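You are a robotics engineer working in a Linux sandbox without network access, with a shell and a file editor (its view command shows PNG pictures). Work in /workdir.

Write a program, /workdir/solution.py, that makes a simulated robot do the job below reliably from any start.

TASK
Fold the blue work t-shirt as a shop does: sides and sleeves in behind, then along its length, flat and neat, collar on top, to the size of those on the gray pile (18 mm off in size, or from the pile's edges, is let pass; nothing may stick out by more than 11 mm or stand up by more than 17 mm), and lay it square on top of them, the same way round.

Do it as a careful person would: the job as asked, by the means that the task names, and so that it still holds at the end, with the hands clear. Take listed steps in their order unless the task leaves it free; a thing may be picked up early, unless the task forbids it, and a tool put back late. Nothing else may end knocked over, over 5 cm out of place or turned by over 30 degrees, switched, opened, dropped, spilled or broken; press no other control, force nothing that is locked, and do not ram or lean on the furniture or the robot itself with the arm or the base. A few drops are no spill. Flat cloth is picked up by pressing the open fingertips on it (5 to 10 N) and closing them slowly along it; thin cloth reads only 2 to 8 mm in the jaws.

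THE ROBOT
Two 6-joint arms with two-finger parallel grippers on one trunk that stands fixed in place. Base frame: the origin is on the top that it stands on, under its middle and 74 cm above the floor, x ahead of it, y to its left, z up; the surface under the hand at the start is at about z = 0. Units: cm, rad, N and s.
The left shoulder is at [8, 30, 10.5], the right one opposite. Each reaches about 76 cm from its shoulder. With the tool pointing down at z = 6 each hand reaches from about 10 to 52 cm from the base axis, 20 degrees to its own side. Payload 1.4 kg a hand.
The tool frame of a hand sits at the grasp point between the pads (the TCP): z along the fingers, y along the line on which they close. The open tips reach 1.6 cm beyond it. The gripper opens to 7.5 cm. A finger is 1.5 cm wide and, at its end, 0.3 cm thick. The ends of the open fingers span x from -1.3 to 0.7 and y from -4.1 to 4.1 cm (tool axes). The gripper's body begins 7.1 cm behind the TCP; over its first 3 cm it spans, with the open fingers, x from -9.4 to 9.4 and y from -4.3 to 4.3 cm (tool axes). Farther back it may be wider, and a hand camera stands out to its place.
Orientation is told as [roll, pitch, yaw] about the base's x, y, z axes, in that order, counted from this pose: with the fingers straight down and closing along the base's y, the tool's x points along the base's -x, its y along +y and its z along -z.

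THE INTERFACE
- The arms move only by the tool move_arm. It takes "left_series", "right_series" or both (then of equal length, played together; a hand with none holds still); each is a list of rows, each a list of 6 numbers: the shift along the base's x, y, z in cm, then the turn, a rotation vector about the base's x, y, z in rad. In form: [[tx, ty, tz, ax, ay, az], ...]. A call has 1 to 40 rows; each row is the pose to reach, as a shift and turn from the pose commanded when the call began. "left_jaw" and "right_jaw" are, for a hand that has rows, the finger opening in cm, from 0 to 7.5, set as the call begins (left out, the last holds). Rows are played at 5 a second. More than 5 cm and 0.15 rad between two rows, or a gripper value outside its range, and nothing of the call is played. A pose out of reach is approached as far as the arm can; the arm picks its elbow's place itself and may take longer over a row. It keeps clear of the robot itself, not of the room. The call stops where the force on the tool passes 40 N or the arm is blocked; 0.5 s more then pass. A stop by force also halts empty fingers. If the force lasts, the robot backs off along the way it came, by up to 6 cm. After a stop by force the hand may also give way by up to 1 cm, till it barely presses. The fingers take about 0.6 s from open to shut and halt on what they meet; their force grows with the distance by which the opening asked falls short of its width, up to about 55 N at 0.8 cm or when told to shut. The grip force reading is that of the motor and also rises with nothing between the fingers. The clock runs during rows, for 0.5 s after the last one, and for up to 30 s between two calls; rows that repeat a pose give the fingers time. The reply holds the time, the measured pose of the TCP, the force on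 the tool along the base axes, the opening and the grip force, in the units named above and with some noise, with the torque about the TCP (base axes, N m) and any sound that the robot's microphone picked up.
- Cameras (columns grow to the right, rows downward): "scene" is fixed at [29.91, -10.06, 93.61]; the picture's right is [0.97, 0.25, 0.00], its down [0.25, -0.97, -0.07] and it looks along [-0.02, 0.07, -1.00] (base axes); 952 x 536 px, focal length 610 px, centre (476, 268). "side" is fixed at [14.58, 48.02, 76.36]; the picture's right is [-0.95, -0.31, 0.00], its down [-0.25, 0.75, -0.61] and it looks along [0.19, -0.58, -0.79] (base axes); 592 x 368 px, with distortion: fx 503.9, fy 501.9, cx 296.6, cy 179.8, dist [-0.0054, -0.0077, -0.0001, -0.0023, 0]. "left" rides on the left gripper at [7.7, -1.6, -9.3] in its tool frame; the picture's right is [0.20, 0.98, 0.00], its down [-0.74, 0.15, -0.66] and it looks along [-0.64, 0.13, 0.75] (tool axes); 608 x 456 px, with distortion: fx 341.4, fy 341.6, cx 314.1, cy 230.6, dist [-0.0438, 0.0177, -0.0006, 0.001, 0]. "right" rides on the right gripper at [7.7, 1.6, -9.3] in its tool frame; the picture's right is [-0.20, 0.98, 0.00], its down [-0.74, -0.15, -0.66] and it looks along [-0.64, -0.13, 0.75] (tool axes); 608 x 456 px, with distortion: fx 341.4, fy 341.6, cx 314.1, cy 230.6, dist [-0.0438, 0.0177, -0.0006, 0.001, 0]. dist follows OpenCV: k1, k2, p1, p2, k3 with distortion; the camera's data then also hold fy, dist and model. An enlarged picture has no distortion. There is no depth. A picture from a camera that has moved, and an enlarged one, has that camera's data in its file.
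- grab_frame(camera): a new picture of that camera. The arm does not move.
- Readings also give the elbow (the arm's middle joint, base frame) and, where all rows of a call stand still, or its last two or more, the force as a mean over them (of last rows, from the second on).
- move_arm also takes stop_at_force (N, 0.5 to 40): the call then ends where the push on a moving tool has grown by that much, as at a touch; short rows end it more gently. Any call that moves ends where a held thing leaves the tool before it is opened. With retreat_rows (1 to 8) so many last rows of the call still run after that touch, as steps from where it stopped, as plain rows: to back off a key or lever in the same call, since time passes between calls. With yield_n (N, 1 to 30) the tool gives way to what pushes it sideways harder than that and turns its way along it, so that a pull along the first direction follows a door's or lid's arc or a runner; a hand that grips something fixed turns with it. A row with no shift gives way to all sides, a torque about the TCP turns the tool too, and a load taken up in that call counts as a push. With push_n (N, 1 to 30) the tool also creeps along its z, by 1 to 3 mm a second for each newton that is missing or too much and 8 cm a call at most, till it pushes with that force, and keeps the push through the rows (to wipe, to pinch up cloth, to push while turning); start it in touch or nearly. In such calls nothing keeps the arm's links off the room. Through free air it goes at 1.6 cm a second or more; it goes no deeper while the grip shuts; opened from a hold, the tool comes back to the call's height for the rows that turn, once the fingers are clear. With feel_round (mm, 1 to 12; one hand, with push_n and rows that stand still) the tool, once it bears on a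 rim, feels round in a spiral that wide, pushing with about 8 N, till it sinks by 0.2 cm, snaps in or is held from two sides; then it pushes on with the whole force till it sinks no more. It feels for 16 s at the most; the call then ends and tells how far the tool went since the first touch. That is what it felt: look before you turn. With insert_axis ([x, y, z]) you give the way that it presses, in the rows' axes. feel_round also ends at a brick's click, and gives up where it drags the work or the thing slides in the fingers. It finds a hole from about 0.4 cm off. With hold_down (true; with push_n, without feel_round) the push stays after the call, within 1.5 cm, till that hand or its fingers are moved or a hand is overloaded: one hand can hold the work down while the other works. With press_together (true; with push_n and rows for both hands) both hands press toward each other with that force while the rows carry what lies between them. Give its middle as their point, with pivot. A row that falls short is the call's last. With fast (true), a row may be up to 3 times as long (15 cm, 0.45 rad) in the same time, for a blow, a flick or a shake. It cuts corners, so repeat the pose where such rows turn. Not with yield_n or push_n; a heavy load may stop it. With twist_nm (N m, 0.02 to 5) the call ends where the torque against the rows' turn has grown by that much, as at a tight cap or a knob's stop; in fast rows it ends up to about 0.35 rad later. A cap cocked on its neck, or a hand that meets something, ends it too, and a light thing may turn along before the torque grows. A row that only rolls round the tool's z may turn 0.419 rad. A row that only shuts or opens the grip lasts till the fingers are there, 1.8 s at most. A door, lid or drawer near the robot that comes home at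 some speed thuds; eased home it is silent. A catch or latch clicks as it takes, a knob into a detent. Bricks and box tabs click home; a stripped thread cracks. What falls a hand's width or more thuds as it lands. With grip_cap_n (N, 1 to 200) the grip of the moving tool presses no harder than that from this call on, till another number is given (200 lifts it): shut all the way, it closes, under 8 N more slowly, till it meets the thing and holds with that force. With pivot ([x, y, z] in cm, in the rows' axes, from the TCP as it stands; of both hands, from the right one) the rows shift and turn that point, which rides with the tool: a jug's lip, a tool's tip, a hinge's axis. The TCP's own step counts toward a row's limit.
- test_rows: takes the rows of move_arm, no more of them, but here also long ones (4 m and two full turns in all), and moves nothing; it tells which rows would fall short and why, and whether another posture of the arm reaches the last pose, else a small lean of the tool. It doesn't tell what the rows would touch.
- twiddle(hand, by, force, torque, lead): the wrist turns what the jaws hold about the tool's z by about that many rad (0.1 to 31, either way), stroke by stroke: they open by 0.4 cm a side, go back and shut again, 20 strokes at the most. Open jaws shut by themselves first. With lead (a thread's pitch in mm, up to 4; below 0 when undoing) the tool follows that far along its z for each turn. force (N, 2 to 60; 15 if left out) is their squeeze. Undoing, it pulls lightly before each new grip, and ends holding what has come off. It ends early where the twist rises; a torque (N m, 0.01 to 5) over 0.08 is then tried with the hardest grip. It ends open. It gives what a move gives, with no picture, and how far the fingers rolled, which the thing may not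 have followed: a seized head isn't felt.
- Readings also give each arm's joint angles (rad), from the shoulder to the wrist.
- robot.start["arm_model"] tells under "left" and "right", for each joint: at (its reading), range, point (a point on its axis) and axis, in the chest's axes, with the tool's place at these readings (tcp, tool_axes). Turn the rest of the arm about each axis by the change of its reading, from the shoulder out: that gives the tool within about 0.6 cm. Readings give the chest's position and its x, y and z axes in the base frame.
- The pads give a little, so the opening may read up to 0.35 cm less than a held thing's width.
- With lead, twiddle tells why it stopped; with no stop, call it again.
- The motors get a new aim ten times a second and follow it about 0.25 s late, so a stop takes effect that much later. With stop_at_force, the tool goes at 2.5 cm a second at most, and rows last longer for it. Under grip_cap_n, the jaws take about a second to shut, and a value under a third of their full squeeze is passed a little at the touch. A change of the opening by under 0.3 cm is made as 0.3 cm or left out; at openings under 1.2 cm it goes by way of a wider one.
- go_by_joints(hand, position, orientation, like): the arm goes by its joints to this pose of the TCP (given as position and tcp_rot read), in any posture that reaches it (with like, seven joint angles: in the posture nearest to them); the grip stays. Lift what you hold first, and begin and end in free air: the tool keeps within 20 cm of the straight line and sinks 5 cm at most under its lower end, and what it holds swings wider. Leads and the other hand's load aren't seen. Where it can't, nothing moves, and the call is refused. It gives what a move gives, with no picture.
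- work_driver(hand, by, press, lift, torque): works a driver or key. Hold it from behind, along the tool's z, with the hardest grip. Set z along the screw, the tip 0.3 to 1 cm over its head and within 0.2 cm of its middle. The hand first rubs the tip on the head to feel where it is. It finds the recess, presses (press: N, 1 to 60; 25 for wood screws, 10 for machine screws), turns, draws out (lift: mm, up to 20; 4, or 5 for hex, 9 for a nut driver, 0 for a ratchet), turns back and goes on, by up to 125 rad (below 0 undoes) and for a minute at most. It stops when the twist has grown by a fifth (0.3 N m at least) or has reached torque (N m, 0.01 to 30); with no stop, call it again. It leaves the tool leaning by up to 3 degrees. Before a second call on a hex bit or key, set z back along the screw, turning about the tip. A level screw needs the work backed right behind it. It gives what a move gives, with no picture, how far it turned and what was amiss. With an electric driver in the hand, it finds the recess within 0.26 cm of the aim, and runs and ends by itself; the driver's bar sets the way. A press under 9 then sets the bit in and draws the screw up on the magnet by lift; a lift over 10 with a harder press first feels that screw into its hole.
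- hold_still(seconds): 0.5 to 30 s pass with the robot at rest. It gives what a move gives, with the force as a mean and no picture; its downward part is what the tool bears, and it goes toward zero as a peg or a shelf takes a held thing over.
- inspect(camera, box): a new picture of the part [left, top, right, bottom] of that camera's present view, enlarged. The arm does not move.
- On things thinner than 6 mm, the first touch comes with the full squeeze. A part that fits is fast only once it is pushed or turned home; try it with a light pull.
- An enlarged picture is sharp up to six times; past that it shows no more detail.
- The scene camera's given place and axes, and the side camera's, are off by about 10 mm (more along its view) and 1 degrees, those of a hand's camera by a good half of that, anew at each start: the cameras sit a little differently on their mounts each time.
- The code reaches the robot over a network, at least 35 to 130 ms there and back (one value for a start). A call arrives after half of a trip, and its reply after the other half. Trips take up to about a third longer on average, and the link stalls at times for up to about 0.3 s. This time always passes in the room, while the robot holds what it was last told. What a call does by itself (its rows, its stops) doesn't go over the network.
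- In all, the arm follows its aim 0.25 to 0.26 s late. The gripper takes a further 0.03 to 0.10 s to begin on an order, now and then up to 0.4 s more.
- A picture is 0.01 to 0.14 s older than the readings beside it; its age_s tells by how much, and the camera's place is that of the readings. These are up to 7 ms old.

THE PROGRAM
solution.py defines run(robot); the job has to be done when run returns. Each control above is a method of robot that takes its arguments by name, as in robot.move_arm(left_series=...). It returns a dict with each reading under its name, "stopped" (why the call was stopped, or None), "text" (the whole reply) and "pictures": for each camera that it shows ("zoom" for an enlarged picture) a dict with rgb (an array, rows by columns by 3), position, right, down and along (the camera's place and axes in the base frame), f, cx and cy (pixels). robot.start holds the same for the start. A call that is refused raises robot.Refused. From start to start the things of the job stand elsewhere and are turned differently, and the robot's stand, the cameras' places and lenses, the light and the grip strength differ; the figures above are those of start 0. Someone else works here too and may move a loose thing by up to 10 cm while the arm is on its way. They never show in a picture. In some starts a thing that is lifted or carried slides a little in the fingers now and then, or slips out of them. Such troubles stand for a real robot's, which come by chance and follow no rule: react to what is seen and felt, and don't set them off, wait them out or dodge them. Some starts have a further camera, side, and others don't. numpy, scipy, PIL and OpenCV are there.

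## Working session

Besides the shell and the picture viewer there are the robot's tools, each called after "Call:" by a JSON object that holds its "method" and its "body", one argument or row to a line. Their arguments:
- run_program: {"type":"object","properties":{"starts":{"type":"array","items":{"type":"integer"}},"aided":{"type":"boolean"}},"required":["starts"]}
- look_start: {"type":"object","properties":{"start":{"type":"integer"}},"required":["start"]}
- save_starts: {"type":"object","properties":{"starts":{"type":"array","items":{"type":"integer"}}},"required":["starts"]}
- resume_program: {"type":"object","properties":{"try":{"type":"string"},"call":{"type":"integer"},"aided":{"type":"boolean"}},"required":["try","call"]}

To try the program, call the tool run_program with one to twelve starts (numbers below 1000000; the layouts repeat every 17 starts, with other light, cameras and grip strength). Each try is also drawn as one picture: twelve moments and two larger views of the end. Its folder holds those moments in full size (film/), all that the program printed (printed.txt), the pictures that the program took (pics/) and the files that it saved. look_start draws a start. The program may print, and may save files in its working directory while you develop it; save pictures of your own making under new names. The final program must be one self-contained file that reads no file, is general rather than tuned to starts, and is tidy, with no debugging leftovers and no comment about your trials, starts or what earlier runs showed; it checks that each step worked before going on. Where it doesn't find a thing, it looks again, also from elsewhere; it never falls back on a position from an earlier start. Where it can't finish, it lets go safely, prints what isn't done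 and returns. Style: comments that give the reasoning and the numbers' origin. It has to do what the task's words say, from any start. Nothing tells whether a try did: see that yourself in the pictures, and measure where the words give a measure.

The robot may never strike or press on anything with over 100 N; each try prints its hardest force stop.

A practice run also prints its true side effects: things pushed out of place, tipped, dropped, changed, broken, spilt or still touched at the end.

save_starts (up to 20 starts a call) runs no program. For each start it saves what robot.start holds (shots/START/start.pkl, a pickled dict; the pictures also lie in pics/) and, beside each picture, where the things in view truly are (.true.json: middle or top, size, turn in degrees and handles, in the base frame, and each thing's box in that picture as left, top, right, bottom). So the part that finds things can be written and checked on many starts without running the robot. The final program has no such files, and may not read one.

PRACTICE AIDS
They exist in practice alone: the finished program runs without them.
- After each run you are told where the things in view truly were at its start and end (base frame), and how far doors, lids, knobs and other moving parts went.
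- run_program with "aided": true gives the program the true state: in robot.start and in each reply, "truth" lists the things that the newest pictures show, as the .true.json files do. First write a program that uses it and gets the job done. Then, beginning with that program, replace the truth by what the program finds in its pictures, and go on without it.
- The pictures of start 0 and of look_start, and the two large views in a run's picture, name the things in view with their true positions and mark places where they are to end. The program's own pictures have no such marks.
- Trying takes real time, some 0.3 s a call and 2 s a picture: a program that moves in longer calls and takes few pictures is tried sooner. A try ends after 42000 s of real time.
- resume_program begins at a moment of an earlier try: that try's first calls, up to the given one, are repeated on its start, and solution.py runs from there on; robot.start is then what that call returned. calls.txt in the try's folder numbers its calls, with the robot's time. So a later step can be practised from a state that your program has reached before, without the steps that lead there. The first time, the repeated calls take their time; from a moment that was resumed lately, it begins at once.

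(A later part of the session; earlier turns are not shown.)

```bash
cd /workdir; cat src/5_job.py
```

```text
# ---------------------------------------------------------------- finding things

def over(pose, points, z, yaw, tilt=0.0):
    """States for both hands, from places and yaws in the pose's own axes."""
    states = np.zeros((2, 6))
    states[:, :2], states[:, 2] = to_base(pose, points), z
    states[:, 3], states[:, 4] = pose[2] + np.asarray(yaw), tilt
    return states


def left_only(state):
    return np.array([state, PARKED[0, RIGHT]])


def observe(arms, find, what):
    """What find() makes of the scene with the hands out of the way, and that view."""
    for place in PARKED:
        arms.travel(arms.reachable(place))
        view = arms.look("scene")
        found = find(view)
        if found is not None:
            return found, view
    raise GiveUp(what + " is not to be seen")


def survey(arms):
    """Calibrate cameras and hands on the spread shirt."""
    # Each hand's camera looks at its end of the shirt twice, turned by 35 degrees in between,
    # which tells the error of its mount from that of the wrist.
    stops = [([[38, 4], [8, 5]], rad([-115, -65])), ([[42, 0], [10, 0]], rad([-150, -30]))]
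    for _ in range(3):
        shirt, view = observe(arms, find_spread_shirt, "the spread blue shirt")
        if abs(wrap(shirt[2] - np.pi / 2)) > rad(45):
            raise GiveUp("the shirt doesn't lie with its hem to the left hand and its collar to the right")
        views = [view]
        for points, yaws in stops:
            arms.travel(arms.reachable(over(shirt, points, 13, yaws)), **jaws(BOTH, 0))
            views += [arms.look(camera) for camera in ("left", "right", "scene")]
        _, mounts, slack, share = calibrate(views, shirt)
        log("cal", share, np.degrees(slack[:, :3]).ravel(), slack[:, 3:].ravel())
        if share > 0.7:
            arms.learn(mounts, slack)
            return
    raise GiveUp("the cameras don't agree on where the shirt lies")


def above(arms, pose):
    """The left hand's place for a picture of a whole folded shirt from 36 cm, past its shut fingers."""
    away = pose[:2] - FEET[LEFT]
    place = FEET[LEFT] + max(np.linalg.norm(away) - 9, 27) * unit(heading(away))
    return arms.reachable(left_only(np.r_[place, 26, heading(away) + rad(100), rad(-28), rad(-23)]))


def locate_pile(arms, expected=None):
    """The pile's pose in the scene picture.  If too little of it shows there, the left camera seeks it."""
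    arms.travel(arms.reachable(PARKED[1]), **jaws([LEFT], 0))
    scene = arms.look("scene")
    pile = find_pile(scene)
    if pile is None and expected is not None:
        pile = pile_near(scene, expected)
    for place in ([42, 40, 0], [45, 20, 0], [38, 55, 0], [30, 35, 0]):
        if pile is None:
            arms.travel(above(arms, np.array(place)))
            rough = find_pile(arms.look("left"))
            pile = None if rough is None else pile_near(scene, rough)
            log("SEEK", rough, pile)
    if pile is None:
        raise GiveUp("the gray pile is not to be seen")
    log("pile", pile)
    return pile


def approach(arms, hands, find, what, plan, opening, floor):
    """Find the cloth, plan on it and bring the hands over their grips; anew if it has been moved."""
    for _ in range(4):
        found, before = observe(arms, find, what)
        legs = plan(found)
        arms.travel(arms.at_height(hands, floor + 3, legs[0][0]), **jaws(hands, opening))
        hull = cv2.convexHull(blue_outline(before, floor).astype(np.float32))[:, 0]
        now = blue_outline(arms.look("scene"), floor)
        now = now[before.clear(before.sights_to(now, floor))]
        if np.sum(outside(hull, now) > 1.0) < 10:
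            return found, legs
        log("MOVED")
    raise GiveUp(what + " doesn't stay in its place")


def plan_legs(arms, legs, level=False):
    """Settle the legs of one hold together.

    The first row stands for the pinch and the last 3 cm down to it; there both fingers must be level.
    """
    rows = np.concatenate([legs[0][:1] + [0, 0, 3, 0, 0, 0]] + [leg[1:] for leg in legs])
    stiffness = np.tile([3, 1e4, 0.6] if level else [3, 0.3, 0.6], (len(rows), 2, 1))
    stiffness[0] = [10, 1e4, 3]
    rows = settle(rows, stiffness, arms.slack)
    ends = np.cumsum([0] + [len(leg) - 1 for leg in legs])
    return [rows[a:b + 1] for a, b in zip(ends, ends[1:])]


def plan_slide(arms, hands, z, poses, places, yaws):
    rows = [over(pose, places, z, yaws) for a, b in zip(poses, poses[1:]) for pose in np.linspace(a, b, 6)]
    return plan_legs(arms, [paced([row if hands == BOTH else left_only(row[LEFT]) for row in rows], 2.0, 0.07)], True)


def slide(arms, hands, z, rows, force):
    """Slide cloth over the table under spread fingertips, which start just above it.

    Cloth grips cloth better than it grips the table, so all layers go along.
    """
    arms.press(hands, z, force)
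    here = arms.where()
    for hand in hands:
        give = np.linalg.norm(rows[:, hand, :2] - FEET[hand], axis=1)
        rows[:, hand, 2] = here[hand, 2] - force * give / 225
    arms.play(rows)
    snap(arms, "scene")
    arms.play(arms.steer([arms.at_height(hands, z + 4)], 2.2))


def slide_shirt(arms, hands, z, near, places, yaws, way):
    """Find the folded shirt, which heads about near, and slide it through the poses that way() gives."""
    _, (rows,) = approach(arms, hands, lambda view: find_folded(view, z, near), "the blue shirt",
                          lambda found: plan_slide(arms, hands, z, [found[0], *way(found[0])], places, yaws), 7.5, z)
    slide(arms, hands, z, rows, V['force'])


# ---------------------------------------------------------------- the sides

FAR, NEAR = -1, 1    # the sign of each side in the shirt's own axes


def with_sides_in(sides):
    """The shirt's outline with those sides folded away."""
    across = np.clip(SHIRT[:, 1], -10 if FAR in sides else -99, 10 if NEAR in sides else 99)
    return np.c_[SHIRT[:, 0], across]


def plan_side(arms, shirt, side, inset):
    """Lift the line of the fold until the side hangs, carry it inward, and lay it back outward.

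    The hanging side meets the table on the inner side of the line, so it ends up behind the front.
    """
    half = np.array([V['half'][0], V['half'][1 if side == FAR else 2]]) - inset
    grips = np.c_[[44.15, 3.35], side * half]
    # Each row: inward and up at the hem, inward and up at the shoulder, degrees of tilt.  The heights
    # are what hangs from each hand: 8 cm of side at the hem, 18 cm of sleeve at the shoulder.
    path = np.array([[0, 0.4, 0, 0.4, 0], [1, 3.5, 1.5, 6, 0], [3, 6.5, 5, 12, 0], [6, 8.7, 10, 16.5, 6],
                     [10.2, 9.2, 15, 17.3, 15], [9.2, 5.7, 14, 15.5, 21], [5, 4.5, 7, 12, 30],
                     [1.5, 3.2, 2, 7, 30], [-1.5, 2, -1.5, 2.8, 30], [-3, 1.5, -3, 1.5, 30]])
    path[3:6, 2:4] += (10.35 - (V['half'][1] + V['half'][2]) / 2) * np.array([[0, .8], [.6, .8], [.6, .6]])
    path[3:7, :2] += (9.6 - V['half'][0]) * np.array([[0, 1], [1, 1], [1, .9], [.6, .5]])
    if side == FAR:    # a hem that lies near the robot is drawn farther out, to leave room for the hand
        path[5:, 0] -= np.clip(31 - to_base(shirt, [48, 0])[0], 0, 10) * np.array([0.1, 0.35, 0.65, 0.9, 1])
    # The cameras point away from each other, unless the right wrist can't roll that far.
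    roll = wrap(shirt[2] - heading(to_base(shirt, grips[RIGHT] + [0, 3]) - FEET[RIGHT]))
    yaws = np.array([-np.pi, -np.pi if roll > rad(118) else 0])
    way, span = [], np.linalg.norm(grips[LEFT] - grips[RIGHT])
    for row in path:
        points = grips - np.outer(row[[0, 2]], [0, side])
        points[LEFT, 0] -= span - np.sqrt(span ** 2 - np.sum((row[:2] - row[2:4]) ** 2))
        way.append(over(shirt, points, row[[1, 3]], yaws, -side * np.cos(yaws) * rad(row[4])))
    return plan_legs(arms, [paced(way[:5], 2.1), paced(way[4:], 2.1)])


def fold_side(arms, side, done):
    before, after = with_sides_in(done), with_sides_in(done + [side])
    for inset in (0, 1):
        _, legs = approach(arms, BOTH, lambda view: find_spread_shirt(view, before), "the blue shirt",
                           lambda shirt: plan_side(arms, shirt, side, inset), 4, SHIRT_Z)
        arms.pinch(BOTH, 4, SHIRT_Z, 8.5, EMPTY)
        arms.lift_and_lay(*legs, 3.5)
        shirt, view = observe(arms, lambda view: find_spread_shirt(view, after, 0.5), "the blue shirt")
        edge = np.sort(side * to_own(shirt, blue_outline(view, SHIRT_Z))[:, 1])[-4]
        log("side", side, shirt, edge)
        if edge < 12.5:
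            return
    raise GiveUp("a side or sleeve still shows")


# ---------------------------------------------------------------- the length

def turn_strip(arms, pile):
    """Turn the strip to point away from the robot, so that the hands can work side by side."""
    goal = np.r_[np.array([V['neck'], min(-6, pile[1] - 35.5)]) + 23.3 * unit(rad(V['f'])), rad(V['f'])]

    def way(pose):    # the collar passes outside the right arm's foot
        return [[max(goal[0], 33), (pose[1] + goal[1]) / 2, (pose[2] + goal[2]) / 2], goal]

    slide_shirt(arms, BOTH, 0.6, np.pi / 2, [[15, 0], [-10, 0]], rad([-110, 10]), way)


def plan_length(arms, strip):
    """Lift the strip by its middle until the hem hangs free, and lay both halves down away from the collar."""
    pose, (left, right, _), _ = strip
    at = V['at']
    across = np.array([np.polyval(left, at) - V['inset'], np.polyval(right, at) + V['inset']])
    # Each row: forward, up, wider apart, degrees of tilt and of lean.
    path = V['path']
    way = [over(pose, np.c_[[at + on] * 2, across + [wider, -wider]], z, rad([-90, 90]), rad([tilt, -tilt]))
           + [0, 0, 0, 0, 0, rad(lean)] for on, z, wider, tilt, lean in path]
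    return plan_legs(arms, [paced(way[:V['k'] + 1], V['v1'], 0.12), paced(way[V['k']:], V['v2'], 0.12)])


def fold_length(arms):
    """Fold the strip in half.  Returns the folded shirt's outline in its own axes."""
    turn_strip(arms, locate_pile(arms))
    STAGE[:] = ['g', 0]
    for _ in range(3):
        strip, legs = approach(arms, BOTH, lambda view: find_folded(view, 0.6, 0.2), "the narrowed shirt",
                               lambda strip: plan_length(arms, strip), 6, 0.5)
        log("strip", strip[0], 2 * strip[2], strip[1])
        arms.pinch(BOTH, 6, 0.5, 8, 0.3)
        arms.lift_and_lay(*legs, 4)
        (shirt, lines, half_length), view = observe(arms, lambda view: find_folded(view, 1.2, 0.2), "the folded shirt")
        log("package", shirt, 2 * half_length, np.polyval(lines[0] - lines[1], [3 - half_length, half_length]))
        if half_length < 16:
            return as_polygon(to_own(shirt, folded_outline(view, shirt)))
        if half_length < 21:
            break
    raise GiveUp("the fold along the length doesn't hold")


# ---------------------------------------------------------------- onto the pile
# Only the left hand reaches the pile.  A folded shirt that hangs from one hand falls open, and one
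# that is drawn sideways unrolls; drawn straight ahead by its fold, it keeps its shape.  The left
# arm stands where it would have to start from, so the pile is swung aside and later pushed back.

BEHIND = 28.5         # from middle to middle: a shirt's length, and room for a finger
FOOT_PLATE = np.array([[2.5, 20], [9.7, 20], [9.7, 40], [2.5, 40]])    # the left arm's; the right is mirrored
POST_RADIUS = 5.3
ALONG = -np.pi / 2    # the yaw at which the fingers close along a shirt
LAG = 0.8             # by which the soft joints leave a slid thing short


def left_over(pose, x, y, z, yaw=ALONG):
    return left_only(over(pose, [x, y], z, yaw)[LEFT])


def swung_aside(view, pile, shirt):
    """The pile's pose after the least swing that leaves room for the shirt straight behind it.

    The pivots lie ahead of its middle, so that a push on its right side can undo the swing.
    """
    def cost(pose):
        place = shifted(pose, [-BEHIND, 0])
        rim = to_base(place, FOLDED)
        swept = np.vstack([to_base(on_way, FOLDED[:5]) for on_way in np.linspace(place, shirt, 8)[:5]])
        room = [outside(FOOT_PLATE, abs(rim)).min() - 3, outside(rim, np.zeros((1, 2)))[0] - POST_RADIUS - 2.5,
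                outside(FOLDED, to_own(pile, swept)).min() - 3, np.linalg.norm(place[:2] - FEET[LEFT]) - 22.5,
                50 - np.linalg.norm(to_base(pose, [-6, -HALF_SIZE[1]]) - FEET[LEFT])]
        unseen = np.isnan(view.sample(view.light, np.vstack([rim, to_base(pose, FOLDED)]), 3)).mean()
        moved = np.linalg.norm(pose[:2] - pile[:2]) + 15 * (pose[2] - pile[2])
        return moved + 40 * unseen - 20 * np.minimum(room, 0).sum()

    return min((shifted(shifted(pile, pivot) + [0, 0, swing], -pivot)
                for pivot in np.array([[12, 0], [12, 3], [16, 0], [22, 0]]) for swing in rad(np.arange(10, 90, 2))),
               key=cost)


def arc(start, end):
    """Poses on the even turn from start to end and on by the lag; and where to lead the pile for it.

    Friction acts on the pile as on a ring of 8.8 cm radius.  So it turns about a pivot at distance
    r when it is led by the point at 8.8 ** 2 / r on the other side of its middle.
    """
    turn, chord = wrap(end[2] - start[2]) + 1e-6, end[:2] - start[:2]
    length = np.linalg.norm(chord) + 1e-6
    shares = np.linspace(0, 1 + LAG / max(length, 2), 7)
    places = length * np.sin(shares * turn / 2) / np.sin(turn / 2) * unit(heading(chord) + (shares - 1) * turn / 2).T
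    lead = np.clip(8.8 ** 2 * turn / length, -6, 6) * unit(heading(chord) - start[2] - (turn + np.pi) / 2)
    return start + np.c_[places.T, shares * turn], lead


def swing_pile(arms, pile, goal):
    """Slide the pile under the left hand's fingertips.  False if it no longer lies where it was seen."""
    poses, lead = arc(pile, goal)
    # Its corner would brush the shirt, so the way bulges forward.
    bulge = min(3 * abs(goal[2] - pile[2]), 2) * np.sin(np.linspace(0, np.pi, len(poses)))
    (rows,) = plan_slide(arms, [LEFT], PILE_Z, [shifted(pose, [x, 0]) for pose, x in zip(poses, bulge)], lead, 0)
    arms.travel(arms.at_height([LEFT], PILE_Z + 4, rows[0]), **jaws([LEFT], 7.5))
    misses = [np.linalg.norm(to_own(pile, gear) - PILE_GEAR) for gear, _ in arms.look("left").gears(PILE_Z)]
    log("gears", misses)
    if 3.5 < min(misses, default=0) < 14:
        return False
    slide(arms, [LEFT], PILE_Z, rows, 8)
    return True


def follow_pile(arms, pile):
    """The cloth may catch on the pile's edge and take it along; the hand's camera sees its front."""
    seen = best_pile(arms.look("left"), [shifted(pile, [x, 0]) for x in (0, 3.5)], 8)
    shift = 0 if seen is None else to_own(pile, to_base(seen, [11.7, 0]))[0] - 11.7
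    log("FOLLOW", shift)
    return shifted(pile, [shift, 0]) if shift > 0.8 else pile    # the cameras may differ by that much


def track(arms, pile, shape, behind):
    """The held shirt's pose in the pile's axes; its middle is expected so far behind the fingers.

    Shirt and pile are compared in the same camera, so that its errors cancel.  Within 13 cm of the
    fingers the cloth is bent up and doesn't count.
    """
    fingers = arms.where()[LEFT, :2]
    pose = shifted(pile, [to_own(pile, fingers)[0] - behind, 0])
    points = folded_outline(arms.look("scene"), pose, pile)
    points = points[np.linalg.norm(points - fingers, axis=1) > 13]
    expected, share = to_own(pile, pose[:2])[0], 0
    if len(points) > 15:
        pose, share = match(shape, points, pose, (3, 2, 1.5, 1, 0.7, 0.7), (2.5, 1, 0.07))
    pose = np.r_[to_own(pile, pose[:2]), pose[2] - pile[2]]
    log("DRAG expected", round(expected, 1), "seen", pose * [1, 1, 57], "tail", to_base(pose, [-8, 0]), len(points), round(share, 2))
    return pose


def draw_up(arms, pile, shape, shirt, draped):
    """Take the middle of the fold and draw the shirt up onto the pile.  Returns the pile's pose."""
    grip = np.array([shape[abs(shape[:, 1]) < 4, 0].max() - V['gx'], V['gy']])
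    floor = 1 + PILE_Z * (to_own(pile, to_base(shirt, grip))[0] > -HALF_SIZE[0] - 2)
    approach(arms, [LEFT], lambda view: find_shape(view, shape, shirt, pile if draped else None), "the folded shirt",
             lambda pose: plan_legs(arms, [np.array([left_over(pose, *grip, floor + z) for z in (0, 3)])]), V['open2'], floor)
    arms.pinch([LEFT], V['open2'], floor, 7, 0.3)

    def draw(*way):
        return arms.carry([LEFT], arms.steer([left_over(pile, x, grip[1] + y, z) for x, y, z in way], 2.2))

    # Drawn low, the cloth would bend over the pile's edge and catch there.  So the hand stays high
    # until the collar is off the table, and meanwhile steers it onto the pile's middle line.
    (x, y), peak = to_own(pile, arms.aim[LEFT, :2]) - [0, grip[1]], V['peak']
    if x < -4:
        if not draw([x + 2, y, 8], [max(x + 3, -8), 0, 0.85 * peak]):
            return pile
        snap(arms, "left")
        y = np.clip(-V['gain'] * to_base(track(arms, pile, shape, 9.5 - 0.35 * peak), [-8, 0])[1], -2, 2)
        held = draw([max(x + 3, -5), y, 0.95 * peak], [10 - 0.7 * peak, y, peak], [3, y, (peak + 8) / 2], [4.3, y / 2, 7.5])
    else:
        held = draw([x, y, 7])
    for rest, z, behind in ((1.5, 6.5, 7.7), (0, 6.0, 8.4)):
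        if not held:
            return pile
        pile = follow_pile(arms, pile)
        x = to_own(pile, arms.aim[LEFT, :2])[0] + max(V['bias'] - rest - track(arms, pile, shape, behind)[0], 0)
        held = draw([x, 0, z])
    pile = follow_pile(arms, pile)
    track(arms, pile, shape, 8.6)
    # The hand moves on as it opens, or the hind finger would push up a wrinkle.
    x = to_own(pile, arms.aim[LEFT, :2])[0]
    arms.play(arms.steer([left_over(pile, x + 1.7, grip[1], 6)], 1.3), **jaws([LEFT], 4.5))
    arms.play(arms.steer([left_over(pile, x + 2.2, grip[1], 10)], 2.2))
    return pile


def pat(arms, pile):
    """Press the fold flat, where the pinches have left it standing."""
    for y in (4, -4):
        arms.travel(settle([left_over(pile, 8.5, y, 9.5, 0)], [3, 1e4, 0.3], arms.slack)[0], 9.5, **jaws([LEFT], 7.5))
        arms.press([LEFT], 5.2, 6)
        arms.play(arms.steer([arms.at_height([LEFT], 10)], 2.5))


def edges_off(arms, pile):
    """By how much the shirt's back, right, front and left edges stand out beyond the pile's."""
    def find(view):
        points = to_own(pile, folded_outline(view, pile, pile))
        return np.r_[-points.min(0), points.max(0)] - np.tile(HALF_SIZE, 2) if len(points) > 40 else None

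    edges = observe(arms, find, "the shirt on the pile")[0]
    log("JUDGE", edges)
    snap(arms, "side")
    return edges


def push_pile(arms, pile, goal):
    """Push the pile by its right side, with both fingers just above the table."""
    poses, lead = arc(pile, goal)

    def beside(pose, gap, z):    # the fingers lean away from the shirt on top
        return left_over(pose, lead[0], -HALF_SIZE[1] - 0.5 - gap, z) + [[0, 0, 0, 0, 0, rad(-15)], [0] * 6]

    way = [beside(pile, 3.5, 2), beside(pile, 3, 0.9), *(beside(pose, 0, 0.9) for pose in poses),
           beside(poses[-1], 2.5, 1.5), beside(poses[-1], 3, 6)]
    (rows,) = plan_legs(arms, [paced(way, 1.7)], True)
    arms.travel(rows[0], 12, **jaws([LEFT], 7.5))
    arms.carry([], rows)


def put_back(arms, pile, home):
    """Push the pile home, and see by the shirt on top where it has got to.  True if it is there."""
    shape = as_polygon(to_own(pile, folded_outline(arms.look("scene"), pile, pile)))

    def find(view):
        poses = (find_shape(view, shape, guess, guess) for guess in np.linspace(home, pile, 3))
        return next((pose for pose in poses if pose is not None), None)

    for _ in range(2):
        push_pile(arms, pile, home)
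        arms.travel(arms.reachable(PARKED[1]), 13, **jaws([LEFT], 0))
        seen = find(arms.look("scene"))
        if seen is None:
            arms.travel(above(arms, home), 13)
            seen = find(arms.look("left"))
        pile = seen
        log("BACK", None if pile is None else [to_own(home, pile[:2]), np.degrees(pile[2] - home[2])])
        if pile is None or to_own(home, pile[:2])[1] > -2.5:
            break
    return pile is not None and np.linalg.norm(pile[:2] - home[:2]) < 5 and abs(pile[2] - home[2]) < rad(30)


def lay_on_pile(arms, shape):
    home = locate_pile(arms)
    (shirt, _, _), view = observe(arms, lambda view: find_folded(view, 1.2, 0.2), "the folded shirt")
    place = shifted(swung_aside(view, home, shirt), [-BEHIND, 0])
    slide_shirt(arms, [LEFT], 1.2, 0.2, [1, 0], ALONG, lambda pose: [place + np.r_[LAG * unit(heading(place - pose)), 0]])
    shirt, _ = observe(arms, lambda view: find_shape(view, shape, place), "the folded shirt")
    log("SLID", place, to_own(place, shirt[:2]), np.degrees(shirt[2] - place[2]))
    STAGE[:] = ['q', 0]
    pile, goal = home, shifted(np.r_[shirt[:2], place[2]], [BEHIND, 0])
    try:
        for _ in range(3):
            if swing_pile(arms, pile, goal):
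                pile = goal
                pile = locate_pile(arms, goal)
            elif pile is home:
                pile = home = locate_pile(arms)
            else:
                pile = locate_pile(arms)
            miss = to_own(pile, shirt[:2]) + [BEHIND, 0]
            log("ASIDE", goal, to_own(goal, pile[:2]), np.degrees(pile[2] - goal[2]), "miss", miss)
            if -3 < miss[0] < 1.5 and abs(miss[1]) < 2.5:
                break
        STAGE[:] = ['d', 0]
        for attempt in range(3):
            pile = draw_up(arms, pile, shape, shirt, attempt > 0)
            STAGE[:] = ['e', 10 * attempt]
            edges = edges_off(arms, pile)
            shirt = shifted(pile, (edges[2:] - edges[:2]) / 2)
            if edges[0] - edges[2] < 2.6:
                break
        pat(arms, pile)
        edges = edges_off(arms, pile)
    finally:
        STAGE[:] = ['f', 0]
        if pile is not home and not put_back(arms, pile, home):
            print("Not done: the pile isn't seen to be back in its place.")
    arms.travel(above(arms, home), 13)
    snap(arms, "left")
    if abs(edges).max() > 1.8:
        raise GiveUp("an edge of the shirt is %.1f cm off the pile's" % abs(edges).max())


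def run(robot):
    arms = Arms(robot)
    to_do = ["folding the sides in", "folding the shirt along its length", "laying it square on the pile"]
    try:
        survey(arms)
        fold_side(arms, FAR, [])
        fold_side(arms, NEAR, [FAR])
        to_do.pop(0)
        shape = fold_length(arms)
        to_do.pop(0)
        lay_on_pile(arms, shape)
        print("Done: the folded shirt lies on the pile.")
    except (GiveUp, robot.Refused) as reason:
        print("Not done: %s (%s)." % (", ".join(to_do), reason))
    try:
        arms.set_jaws(BOTH, 5)
        arms.travel(arms.reachable(PARKED[1]), 14)
    except (GiveUp, robot.Refused) as reason:
        print("The hands are open but not parked (%s)." % reason)
```

View /workdir/start0/pics/000_scene.png

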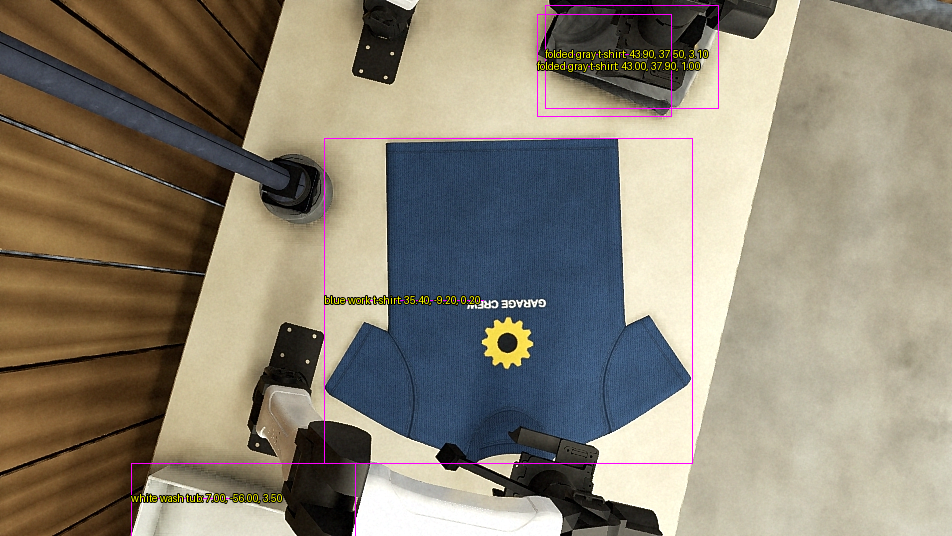

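```bash
cd /workdir; cat dev/fake2.py dev/off.py dev/ev.py dev/mk2.py dev/crop.py dev/mont.py; cat /tmp/g1.py /tmp/g2.py; ls runs/027_start0 runs/026_start0; du -sh runs shots
```

```text
# dry run of solution.py: perfect arms, a made-up cloth, drawn pictures
import sys,pickle,json,os,copy,time,glob,numpy as np,cv2,importlib.util
from scipy.spatial.transform import Rotation as Rot
class Fake:
    class Refused(Exception): pass
    def __init__(s,n,m):
        s.m=m; s.start=pickle.load(open(f'/workdir/shots/{n}/start.pkl','rb')); s.o={k:copy.deepcopy(v) for k,v in s.start.items() if k!='pictures'}; s.o['text']=''; s.o['stopped']=None; s.start['pictures'].pop('side',None)
        T=sum([json.load(open(f))['things'] for f in sorted(glob.glob(f'/workdir/shots/{n}/pics/000_*.true.json'))],[])
        c=np.array([t for t in T if 'blue' in t['name']][0]['own_corners'])[:,:2]; f=m.heading(c[0]-c[1])+np.pi/2; s.pose=np.r_[(c[0]+c[1])/2-48.15*m.unit(f),f]
        t=[t for t in T if 'gray' in t['name'] and t['centre'][2]>2][0]; s.pile=np.r_[t['centre'][:2],np.radians(t['yaw']-90)]; s.poly=m.SHIRT.copy(); s.stage=0
    def tip(s,h): R=Rot.from_euler('xyz',s.o[h+'_tcp_rot']).as_matrix()@s.m.DOWN; return np.array(s.o[h+'_position'])+1.7*R[:,2],R
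    def move_arm(s,**a):
        o,m=s.o,s.m; was=o['left_gripper_width']; l0,R0=s.tip('left'); r0=s.tip('right')[0]
        for h in ('left','right'):
            r=np.vstack([np.zeros(6),a[h+'_series']]); n=len(r)-1; assert 0<n<=40; k=3 if a.get('fast') else 1
            assert np.linalg.norm(np.diff(r[:,:3],axis=0),axis=1).max()<5*k
            Q=Rot.from_rotvec(r[:,3:]); assert (Q[1:]*Q[:-1].inv()).magnitude().max()<.15*k
            o[h+'_position']=list(np.array(o[h+'_position'])+r[-1,:3]); o[h+'_tcp_rot']=list((Q[-1]*Rot.from_euler('xyz',o[h+'_tcp_rot'])).as_euler('xyz'))
            if h+'_jaw' in a: o[h+'_gripper_width']=max(a[h+'_jaw'],.7 if s.tip(h)[0][2]<4.5 else 0)
        l,r=s.tip('left')[0][:2],s.tip('right')[0][:2]; now=o['left_gripper_width']
        st=m.STAGE[0]; low=s.tip('left')[0][2]<1
        onp=st in 'qf' and np.linalg.norm(l0[:2]-s.pile[:2])<16 and s.tip('left')[0][2]<4.6 and l0[2]<4.6 and n>2 and np.linalg.norm(l-l0[:2])>1
        if now>7 and low and l0[2]<1 and n>2 and not onp:
            f=s.pose[2]+(m.wrap(m.heading(l-r)-m.heading(l0[:2]-r0[:2])) if st=='c' else a['left_series'][-1][5]); s.pose=np.r_[l-m.to_own(s.pose,l0[:2])@m.axes(f),f]
        if onp:
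            d=a['left_series'][-1][5]; s.pile=np.r_[l-m.to_own(s.pile,l0[:2])@m.axes(s.pile[2]+.93*d),s.pile[2]+.93*d]
            if st=='f': s.pose=np.r_[l-m.to_own(s.pose,l0[:2])@m.axes(s.pose[2]+d),s.pose[2]+d]
        if was!=.7 and now==.7: s.own=m.to_own(s.pose,[l,r]); s.gb=s.own[0]+[-.7,0]
        if was==.7 and now>1 and s.stage<3:
            f=m.wrap(m.heading(l-r)-m.heading(s.own[0]-s.own[1])); s.pose=np.r_[l-(s.own[0]-[2.5*(st=='g'),0])@m.axes(f),f]
            if st=='a': s.poly[:,1]=np.maximum(s.poly[:,1],-9.4)
            if st=='b': s.poly[:,1]=np.minimum(s.poly[:,1],9.4); s.stage=1
            if st=='g': s.poly[:,0]=np.minimum(s.poly[:,0],22.5); s.stage=3
        elif s.stage==3 and was==.7:
            R=s.tip('left')[1]; f=s.pose[2]+m.wrap(m.heading(R[:2,1])-m.heading(R0[:2,1])); s.pose=np.r_[l-s.gb@m.axes(f),f]
        o['t']+=n*.2+.6; return dict(o)
    def grab_frame(s,camera):
        if camera=='side': raise s.Refused()
        m=s.m; s.o['t']+=.13; p=dict(s.start['pictures'][camera]); H,W=p['rgb'].shape[:2]; p.pop('dist',None); p['fy']=p['f']
        if camera!='scene':
            t,R=s.tip(camera); y=1 if camera=='right' else -1; p['position']=t+R@[7.7,1.6*y,-11]
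            p['right'],p['down'],p['along']=(R@Rot.from_matrix(np.array([[-.2*y,.98,0],[-.74,-.15*y,-.66],[-.64,-.13*y,.75]]).T).as_matrix()).T
        im=np.full((H,W,3),200,np.uint8); A=np.array([p['right'],p['down'],p['along']])
        def fill(P,z,c):
            P=np.vstack([np.linspace(a,b,12) for a,b in zip(P,np.roll(P,-1,0))]); Y=(np.c_[P,np.full(len(P),z)]-p['position'])@A.T; q=Y[:,:2]/np.maximum(Y[:,2:],1)*p['f']+[p['cx'],p['cy']]; cv2.fillPoly(im,[np.round(q*4).astype(np.int32)],c,8,2)
        ring=3.8*m.unit(np.arange(0,6.3,.5)); low=np.r_[m.to_base(s.pile,m.LOWER_SHIRT[:2]),s.pile[2]+m.LOWER_SHIRT[2]]
        for q,z in ((low,.5),(low,1.5),(s.pile,2.7),(s.pile,3.6)): fill(m.to_base(q,m.FOLDED),z,(90,90,90))
        fill(m.to_base(s.pile,m.PILE_GEAR+ring),4.1,(230,200,40)); z=5.3 if np.linalg.norm(m.to_base(s.pose,[10,0])-s.pile[:2])<9 else .3+.3*s.stage
        fill(m.to_base(s.pose,s.poly),z,(40,70,130)); fill(m.to_base(s.pose,ring+[16.3,0]),z,(230,200,40))
        if camera!='scene': x=317 if camera=='left' else 311; cv2.fillPoly(im,[np.array([[x-4,190],[x+4,190],[x+92,456],[x-92,456]])],(15,15,15))
        p['rgb']=im; return dict(s.o,pictures={camera:p})
for n in sys.argv[1:]:
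    os.makedirs(f'/tmp/f{n}',exist_ok=True); os.chdir(f'/tmp/f{n}'); os.system('rm -f *'); open('log.txt','w')
    sp=importlib.util.spec_from_file_location('sol','/workdir/solution.py'); m=importlib.util.module_from_spec(sp); sp.loader.exec_module(m)
    t=time.process_time(); f=Fake(n,m); m.run(f); print(n,'t',round(f.o['t']),'cpu',round(time.process_time()-t,1),*['\n    '+l.strip()[:150] for l in open('log.txt') if '!!' in l or l.startswith('MOVED')]+[l.strip() for l in open('log.txt') if l.startswith('JUDGE')][:1])
# offline harness for the perception in src/
import sys,json,glob,os,time,re,pickle
exec(''.join(open(f).read() for f in sorted(glob.glob('/workdir/src/[123]_*.py'))))
np.set_printoptions(suppress=True,precision=2,linewidth=200)
def truth0(n): return sum([json.load(open(f))['things'] for f in sorted(glob.glob(f'/workdir/shots/{n}/pics/000_*.true.json'))],[])
def tblue(T): return [t for t in T if 'blue' in t['name']][0]
def tshirt(T):
    c=np.array(tblue(T)['own_corners'])[:,:2]; f=heading(c[0]-c[1])+np.pi/2; return np.r_[(c[0]+c[1])/2-48.15*unit(f),f]
def tpile(T):
    t=[t for t in T if 'gray' in t['name'] and t['centre'][2]>2]; return np.r_[t[0]['centre'][:2],rad(t[0]['yaw']-90)] if t else None
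def mkview(p,o,cam):
    tips=[];tools=[];balls=[]
    for i,h in enumerate(HANDS):
        M=Rotation.from_euler('xyz',o[h+'_tcp_rot']); R=M.as_matrix()@DOWN; tip=np.array(o[h+'_position'])+TIP*R[:,2]; tips.append(tip); tools.append(R)
        balls.append(arm_shape(i,np.r_[tip,M.as_euler('ZXY')*[1,1,-1]],np.zeros(5))[1])
    if cam=='scene': v=View(p,balls)
    else: i=HANDS.index(cam); v=View(p,balls,i,tips[i],tools[i],o[cam+'_gripper_width'])
    v.truth=p.get('truth') or []; v.rgb=p['rgb']; v.tips=tips; return v
def view(run,tag,cam,cal=None):
    f=f'/workdir/runs/{run}/{tag}_{cam}'
    if not os.path.exists(f+'.json'): return None
    p=json.load(open(f+'.json')); p['rgb']=cv2.imread(f+'.jpg')[...,::-1]; v=mkview(p,p['read'],cam)
    if cal is not None: v.correct(cal[1],cal[2])
    return v
def view0(n):
    o=pickle.load(open(f'/workdir/shots/{n}/start.pkl','rb')); return mkview(o['pictures']['scene'],o,'scene')
def diff(a,b): return None if a is None or b is None else np.r_[to_own(b,a[:2]),np.degrees(wrap(a[2]-b[2]))]
def pix(v,P,z):
    s=v.sights_to(np.asarray(P,float).reshape(-1,2),z); s=np.c_[np.clip(s[:,:2],-1.5,1.5),np.ones(len(s))]
    return cv2.projectPoints(s,np.zeros(3),np.zeros(3),v.lens,v.distortion)[0][:,0] if len(s) else np.zeros((0,2))
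def canvas(v): return np.ascontiguousarray((255*(v.rgb[...,::-1]/255.)**.7).astype(np.uint8))
def dots(im,v,P,z,c,r=1):
    for q in pix(v,P,z): cv2.circle(im,(int(round(q[0])),int(round(q[1]))),r,c,-1)
def poly(im,v,P,z,c):
    P=np.asarray(P,float); P=np.vstack([np.linspace(a,b,6) for a,b in zip(P,np.roll(P,-1,0))]); cv2.polylines(im,[np.round(pix(v,P,z)*4).astype(np.int32)],True,c,1,cv2.LINE_AA,2)
def sheet(ims,cols,w,out='/tmp/m.png'):
    ims=[cv2.resize(i,(w,int(i.shape[0]*w/i.shape[1])),interpolation=cv2.INTER_AREA) for i in ims]; h=max(i.shape[0] for i in ims); ims=[np.pad(i,((0,h-i.shape[0]),(0,0),(0,0))) for i in ims]
    while len(ims)%cols: ims.append(0*ims[0])
    cv2.imwrite(out,np.vstack([np.hstack(ims[i:i+cols]) for i in range(0,len(ims),cols)]))
def view2(d,tag,cam):
    f=f'{d}/{tag}_{cam}' if d.startswith('/') else f'/workdir/runs/{d}/{tag}_{cam}'
    if not os.path.exists(f+'.json'): return None
    p=json.load(open(f+'.json')); p['rgb']=cv2.imread(f+'.jpg')[...,::-1]; v=mkview(p,p['read'],'scene' if cam=='side' else cam); v.name=f.split('/')[-2][4:]+' '+tag
    return v if cam=='side' else v.correct(np.array(p['mounts']),np.array(p['slack']))
# ev.py RUN [tag] : blue against the true pile
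import re,sys,glob,json,numpy as np
np.set_printoptions(suppress=True,precision=1,linewidth=220,sign=' ',floatmode='fixed')
def frame(a): return np.array([[np.cos(a),np.sin(a)],[-np.sin(a),np.cos(a)]])
def states(run):
    up=lo=None;out={};last=None
    for l in open(run+'/log.txt'):
        m=re.match(r'  TRUTH (\w+) \d+ (.*)',l)
        if m: last=m[1]; out[last]=[json.loads(m[2]),up,lo]
        m=re.match(r'  PILE (\w+) (\[.*\]) (.*)',l)
        if m:
            c=json.loads(m[2]); p=np.r_[c[:2],np.radians(float(m[3]))]
            if c[2]>2: up=p
            else: lo=p
            if m[1]==last: out[last][1:]=up,lo
    return out
if __name__=='__main__':
  for run in sorted(glob.glob(f'/workdir/runs/{sys.argv[1]}_start*'),key=lambda r:int(r.split('start')[1])):
    S=states(run)
    for tag in S:
        if not re.match(sys.argv[2] if len(sys.argv)>2 else 'z01',tag): continue
        t,up,lo=S[tag]; F=frame(up[2]); C=(np.array(t['corners'])[:,:2]-up[:2])@F.T; O=(np.array(t['own_corners'])[:2,:2]-up[:2])@F.T; n=(np.array(t['neck'][:2])-up[:2])@F.T
        C=C[np.lexsort((-np.sign(C[:,1]),np.sign(C[:,0])))]; M=np.sign(C); L=C-C.mean(0); a=np.degrees(np.arctan2((M[:,0]*L[:,1]-M[:,1]*L[:,0]).sum(),(M*L).sum()))
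        h=[s for s in S.values() if s[1] is not None and s[2] is not None][0]
        print('%3s'%run.split('start')[1],tag,'sh',C[0],C[1],'fold',C[2],C[3],'neck',n,'hem',O[:,0],'c',(np.array(t['centre'][:2])-up[:2])@F.T,'a %4.1f'%a,'top',t['top_z'],'| home %.1f %.1f %3.0f'%(np.linalg.norm(up[:2]-h[1][:2]),np.linalg.norm(lo[:2]-h[2][:2]),np.degrees(up[2]-h[1][2])),'lo',(lo[:2]-up[:2])@F.T,'%.0f'%np.degrees(lo[2]-up[2]))
import sys,json,glob,pickle,re,numpy as np
def mk(default,var={},res={}):
    V={};R={}
    for s,d in var.items():
        k=round(float(pickle.load(open(f'/workdir/shots/{s}/start.pkl','rb'))['pictures']['scene']['position'][0]),2); assert k not in V; V[k]=d
    for run,(code,d) in res.items():
        j=json.load(open(sorted(glob.glob(f'/workdir/runs/{run}/[gpd]0*_scene.json'))[0])); m=re.search(r'PILE \w+ \[([-\d.]+), ([-\d.]+), 3.\d\] ([-\d.]+)',open(f'/workdir/runs/{run}/log.txt').read())
        R[j['position'][0]]=dict(mounts=j['mounts'],slack=j['slack'],pile=[float(m[1]),float(m[2]),float(m[3])*np.pi/180],code=code,V=d)
    open('/workdir/solution.py','w').write(''.join(open(f).read() for f in sorted(glob.glob('/workdir/src/*.py')))+f'\nDEFAULT={default!r}\nVAR={V!r}\nRES={R!r}\n'+open('/workdir/dev/debug.py').read())
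    print(list(var),list(res))
# crop.py out cols run:tag ...
exec(open('/workdir/dev/off.py').read())
def crop(run,tag,h=18,s=10):
    v=view2(run,tag,'scene')
    if v is None or not [t for t in v.truth if 'blue' in t['name']]: return np.zeros((2*h*s,2*h*s,3),np.uint8)
    t=tblue(v.truth); c=np.array(t['centre'][:2]); g=np.arange(-h,h,1/s); X,Y=np.meshgrid(-g,-g,indexing='ij'); P=np.stack([X+c[0],Y+c[1]],-1)
    q=pix(v,P.reshape(-1,2),t['centre'][2]).reshape(len(g),len(g),2).astype(np.float32); im=cv2.remap(canvas(v),q[...,0],q[...,1],cv2.INTER_CUBIC)
    cv2.putText(im,f'{run} {tag} {t["top_z"]}',(3,14),0,.5,(0,0,255),1); return im
if __name__=='__main__':
    sheet([crop(f'{r}_start{n}',t) for a in sys.argv[3:] for r,ns,ts in [a.split(':')] for n in ns.split(',') for t in ts.split(',')],int(sys.argv[2]),min(360,1800//int(sys.argv[2])),sys.argv[1])
import sys,glob
from PIL import Image, ImageDraw
# usage: mont.py out cols width files...
out,cols,w=sys.argv[1],int(sys.argv[2]),int(sys.argv[3]); fs=sys.argv[4:]
ims=[Image.open(f).convert('RGB') for f in fs]
ims=[i.resize((w,int(i.height*w/i.width)),Image.LANCZOS) for i in ims]
rows=[ims[i:i+cols] for i in range(0,len(ims),cols)]
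M=Image.new('RGB',(w*cols,sum(max(i.height for i in r) for r in rows)));y=0;k=0
for r in rows:
    for j,i in enumerate(r):
        ImageDraw.Draw(i).text((3,3),'/'.join(fs[k].split('/')[-2:])[4:-4],fill=(255,0,0));k+=1
        M.paste(i,(j*w,y))
    y+=max(i.height for i in r)
M.save(out)
import glob,sys
exec(''.join(open(f).read() for f in sorted(glob.glob('/workdir/src/*.py'))))
np.set_printoptions(suppress=True,precision=0,linewidth=250,sign=' ')
class A: slack=np.zeros((2,5))
def rows(pose,path,w=7.2): return [over(pose,[[on,w],[on,-w]],z,rad([-90,90]),rad([t,-t]))+[0,0,0,0,0,rad(l)] for on,z,t,l in path]
def show(r,pose):
    d=np.degrees(r[:,3:]-[[pose[2]-np.pi/2,0,0],[pose[2]+np.pi/2,0,0]]); d[1,1]*=-1
    return ' '.join('%3.0f'%x for x in d[0])+' /'+' '.join('%3.0f'%x for x in d[1])
if __name__=='__main__':
  if sys.argv[1]=='P':
    for x in (30,34,38):
      for y in (8,12,16):
        for h in (0,12,25):
            P=np.array([x,y,rad(h)]); way=rows(P,[[-12,27,-10,22],[-9,24,-15,22],[-1,15.5,-20,14],[6,9,-25,14],[10,6.3,-25,14]])
            r=settle(paced(way,4,.2),[3,.3,.6],A.slack); m=margins(r,A.slack)
            print(x,y,'%2d'%h,'m %.2f'%m.min(),'hang',show(r[0],P),'| mid',show(r[len(r)//2],P),'| end',show(r[-1],P))
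  else:
    for x in (12,15):
      for y in (-6,-10,-14,-18):
        for h in (-10,0,12,25):
            S=np.r_[[x,y]+23.3*unit(rad(h)),rad(h)]; way=rows(S,[[0,.5,0,14],[-2,6,0,14],[-7,12.5,0,14],[-13,18,-7,22],[-16,23,-15,22]])
            r,=plan_legs(A,[paced(way,4,.2)]); m=margins(r,A.slack)
            print(x,'%3d %3d'%(y,h),S[:2],'m %.2f'%m.min(),'pinch',show(r[0],S),'| mid',show(r[len(r)//2],S),'| top',show(r[-1],S))
exec(open('/tmp/g1.py').read().split("if __name__")[0])
for start in ([37,-8,rad(101)],[35,-30,rad(98)]):
  for neck,h in (((12,-6),10),((13,-14),2),((13,-16),6),((12,-12),-2)):
    for a,yl in ((15,-110),(15,-70),(12,-90),(12,-70)):
        goal=np.r_[neck+23.3*unit(rad(h)),rad(h)]; pose=np.array(start); poses=[pose,np.array([max(goal[0],33),(pose[1]+goal[1])/2,(pose[2]+goal[2])/2]),goal]
        r,=plan_slide(A,BOTH,.6,poses,[[a,0],[-10,0]],rad([yl,10])); m=margins(r,A.slack); i=np.unravel_index(m.argmin(),m.shape)
        print(start[1],neck,h,a,yl,'m %.2f'%m.min(),i[0],len(r),i[1],*[np.degrees(r[k,:,3:]-[[p[2]+rad(yl),0,0],[p[2]+rad(10),0,0]])[:,[0,2]].ravel() for k,p in ((0,pose),(-1,goal))])
runs/026_start0:
a01_scene.jpg
a01_scene.json
a02_scene.jpg
a02_scene.json
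a03_scene.jpg
a03_scene.json
b01_scene.jpg
b01_scene.json
b02_scene.jpg
b02_scene.json
b03_scene.jpg
b03_scene.json
c01_scene.jpg
c01_scene.json
c02_scene.jpg
c02_scene.json
c03_scene.jpg
c03_scene.json
c04_scene.jpg
c04_scene.json
calls.txt
d01_scene.jpg
d01_scene.json
d02_scene.jpg
d02_scene.json
d03_left.jpg
d03_left.json
d03_scene.jpg
d03_scene.json
d04_left.jpg
d04_left.json
d04_scene.jpg
d04_scene.json
d05_left.jpg
d05_left.json
d05_scene.jpg
d05_scene.json
d06_left.jpg
d06_left.json
d06_scene.jpg
d06_scene.json
d07_left.jpg
d07_left.json
d07_scene.jpg
d07_scene.json
e01_scene.jpg
e01_scene.json
e02_scene.jpg
e02_scene.json
e03_scene.jpg
e03_scene.json
e03_side.jpg
e03_side.json
f01_left.jpg
f01_left.json
f02_scene.jpg
f02_scene.json
f03_left.jpg
f03_left.json
film.png
g01_scene.jpg
g01_scene.json
g02_scene.jpg
g02_scene.json
g03_left.jpg
g03_left.json
g03_right.jpg
g03_right.json
g03_scene.jpg
g03_scene.json
g04_left.jpg
g04_left.json
g04_right.jpg
g04_right.json
g04_scene.jpg
g04_scene.json
log.txt
p01_scene.jpg
p01_scene.json
p02_scene.jpg
p02_scene.json
p03_scene.jpg
p03_scene.json
p04_scene.jpg
p04_scene.json
printed.txt
q01_left.jpg
q01_left.json
q02_scene.jpg
q02_scene.json
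q03_scene.jpg
q03_scene.json
q04_scene.jpg
q04_scene.json
q05_scene.jpg
q05_scene.json
q06_scene.jpg
q06_scene.json
s01_scene.jpg
s01_scene.json
s02_left.jpg
s02_left.json
s02_right.jpg
s02_right.json
s02_scene.jpg
s02_scene.json
s03_left.jpg
s03_left.json
s03_right.jpg
s03_right.json
s03_scene.jpg
s03_scene.json
solution.py
z01_scene.jpg
z01_scene.json
z01_side.jpg
z01_side.json

runs/027_start0:
a01_scene.jpg
a01_scene.json
a02_scene.jpg
a02_scene.json
a03_scene.jpg
a03_scene.json
b01_scene.jpg
b01_scene.json
b02_scene.jpg
b02_scene.json
b03_scene.jpg
b03_scene.json
c01_scene.jpg
c01_scene.json
c02_scene.jpg
c02_scene.json
c03_scene.jpg
c03_scene.json
c04_scene.jpg
c04_scene.json
calls.txt
d01_scene.jpg
d01_scene.json
d02_scene.jpg
d02_scene.json
d03_left.jpg
d03_left.json
d03_scene.jpg
d03_scene.json
d04_left.jpg
d04_left.json
d04_scene.jpg
d04_scene.json
d05_left.jpg
d05_left.json
d05_scene.jpg
d05_scene.json
d06_left.jpg
d06_left.json
d06_scene.jpg
d06_scene.json
e01_scene.jpg
e01_scene.json
e01_side.jpg
e01_side.json
e02_scene.jpg
e02_scene.json
e02_side.jpg
e02_side.json
f00_scene.jpg
f00_scene.json
f01_scene.jpg
f01_scene.json
f02_left.jpg
f02_left.json
film.png
g01_scene.jpg
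g01_scene.json
g02_scene.jpg
g02_scene.json
g03_scene.jpg
g03_scene.json
log.txt
p01_scene.jpg
p01_scene.json
p02_scene.jpg
p02_scene.json
p03_scene.jpg
p03_scene.json
p04_scene.jpg
p04_scene.json
p05_scene.jpg
p05_scene.json
p06_scene.jpg
p06_scene.json
printed.txt
q01_left.jpg
q01_left.json
q02_scene.jpg
q02_scene.json
q03_scene.jpg
q03_scene.json
s01_scene.jpg
s01_scene.json
s02_left.jpg
s02_left.json
s02_right.jpg
s02_right.json
s02_scene.jpg
s02_scene.json
s03_left.jpg
s03_left.json
s03_right.jpg
s03_right.json
s03_scene.jpg
s03_scene.json
solution.py
z01_scene.jpg
z01_scene.json
z01_side.jpg
z01_side.json
957M	runs
218M	shots
```

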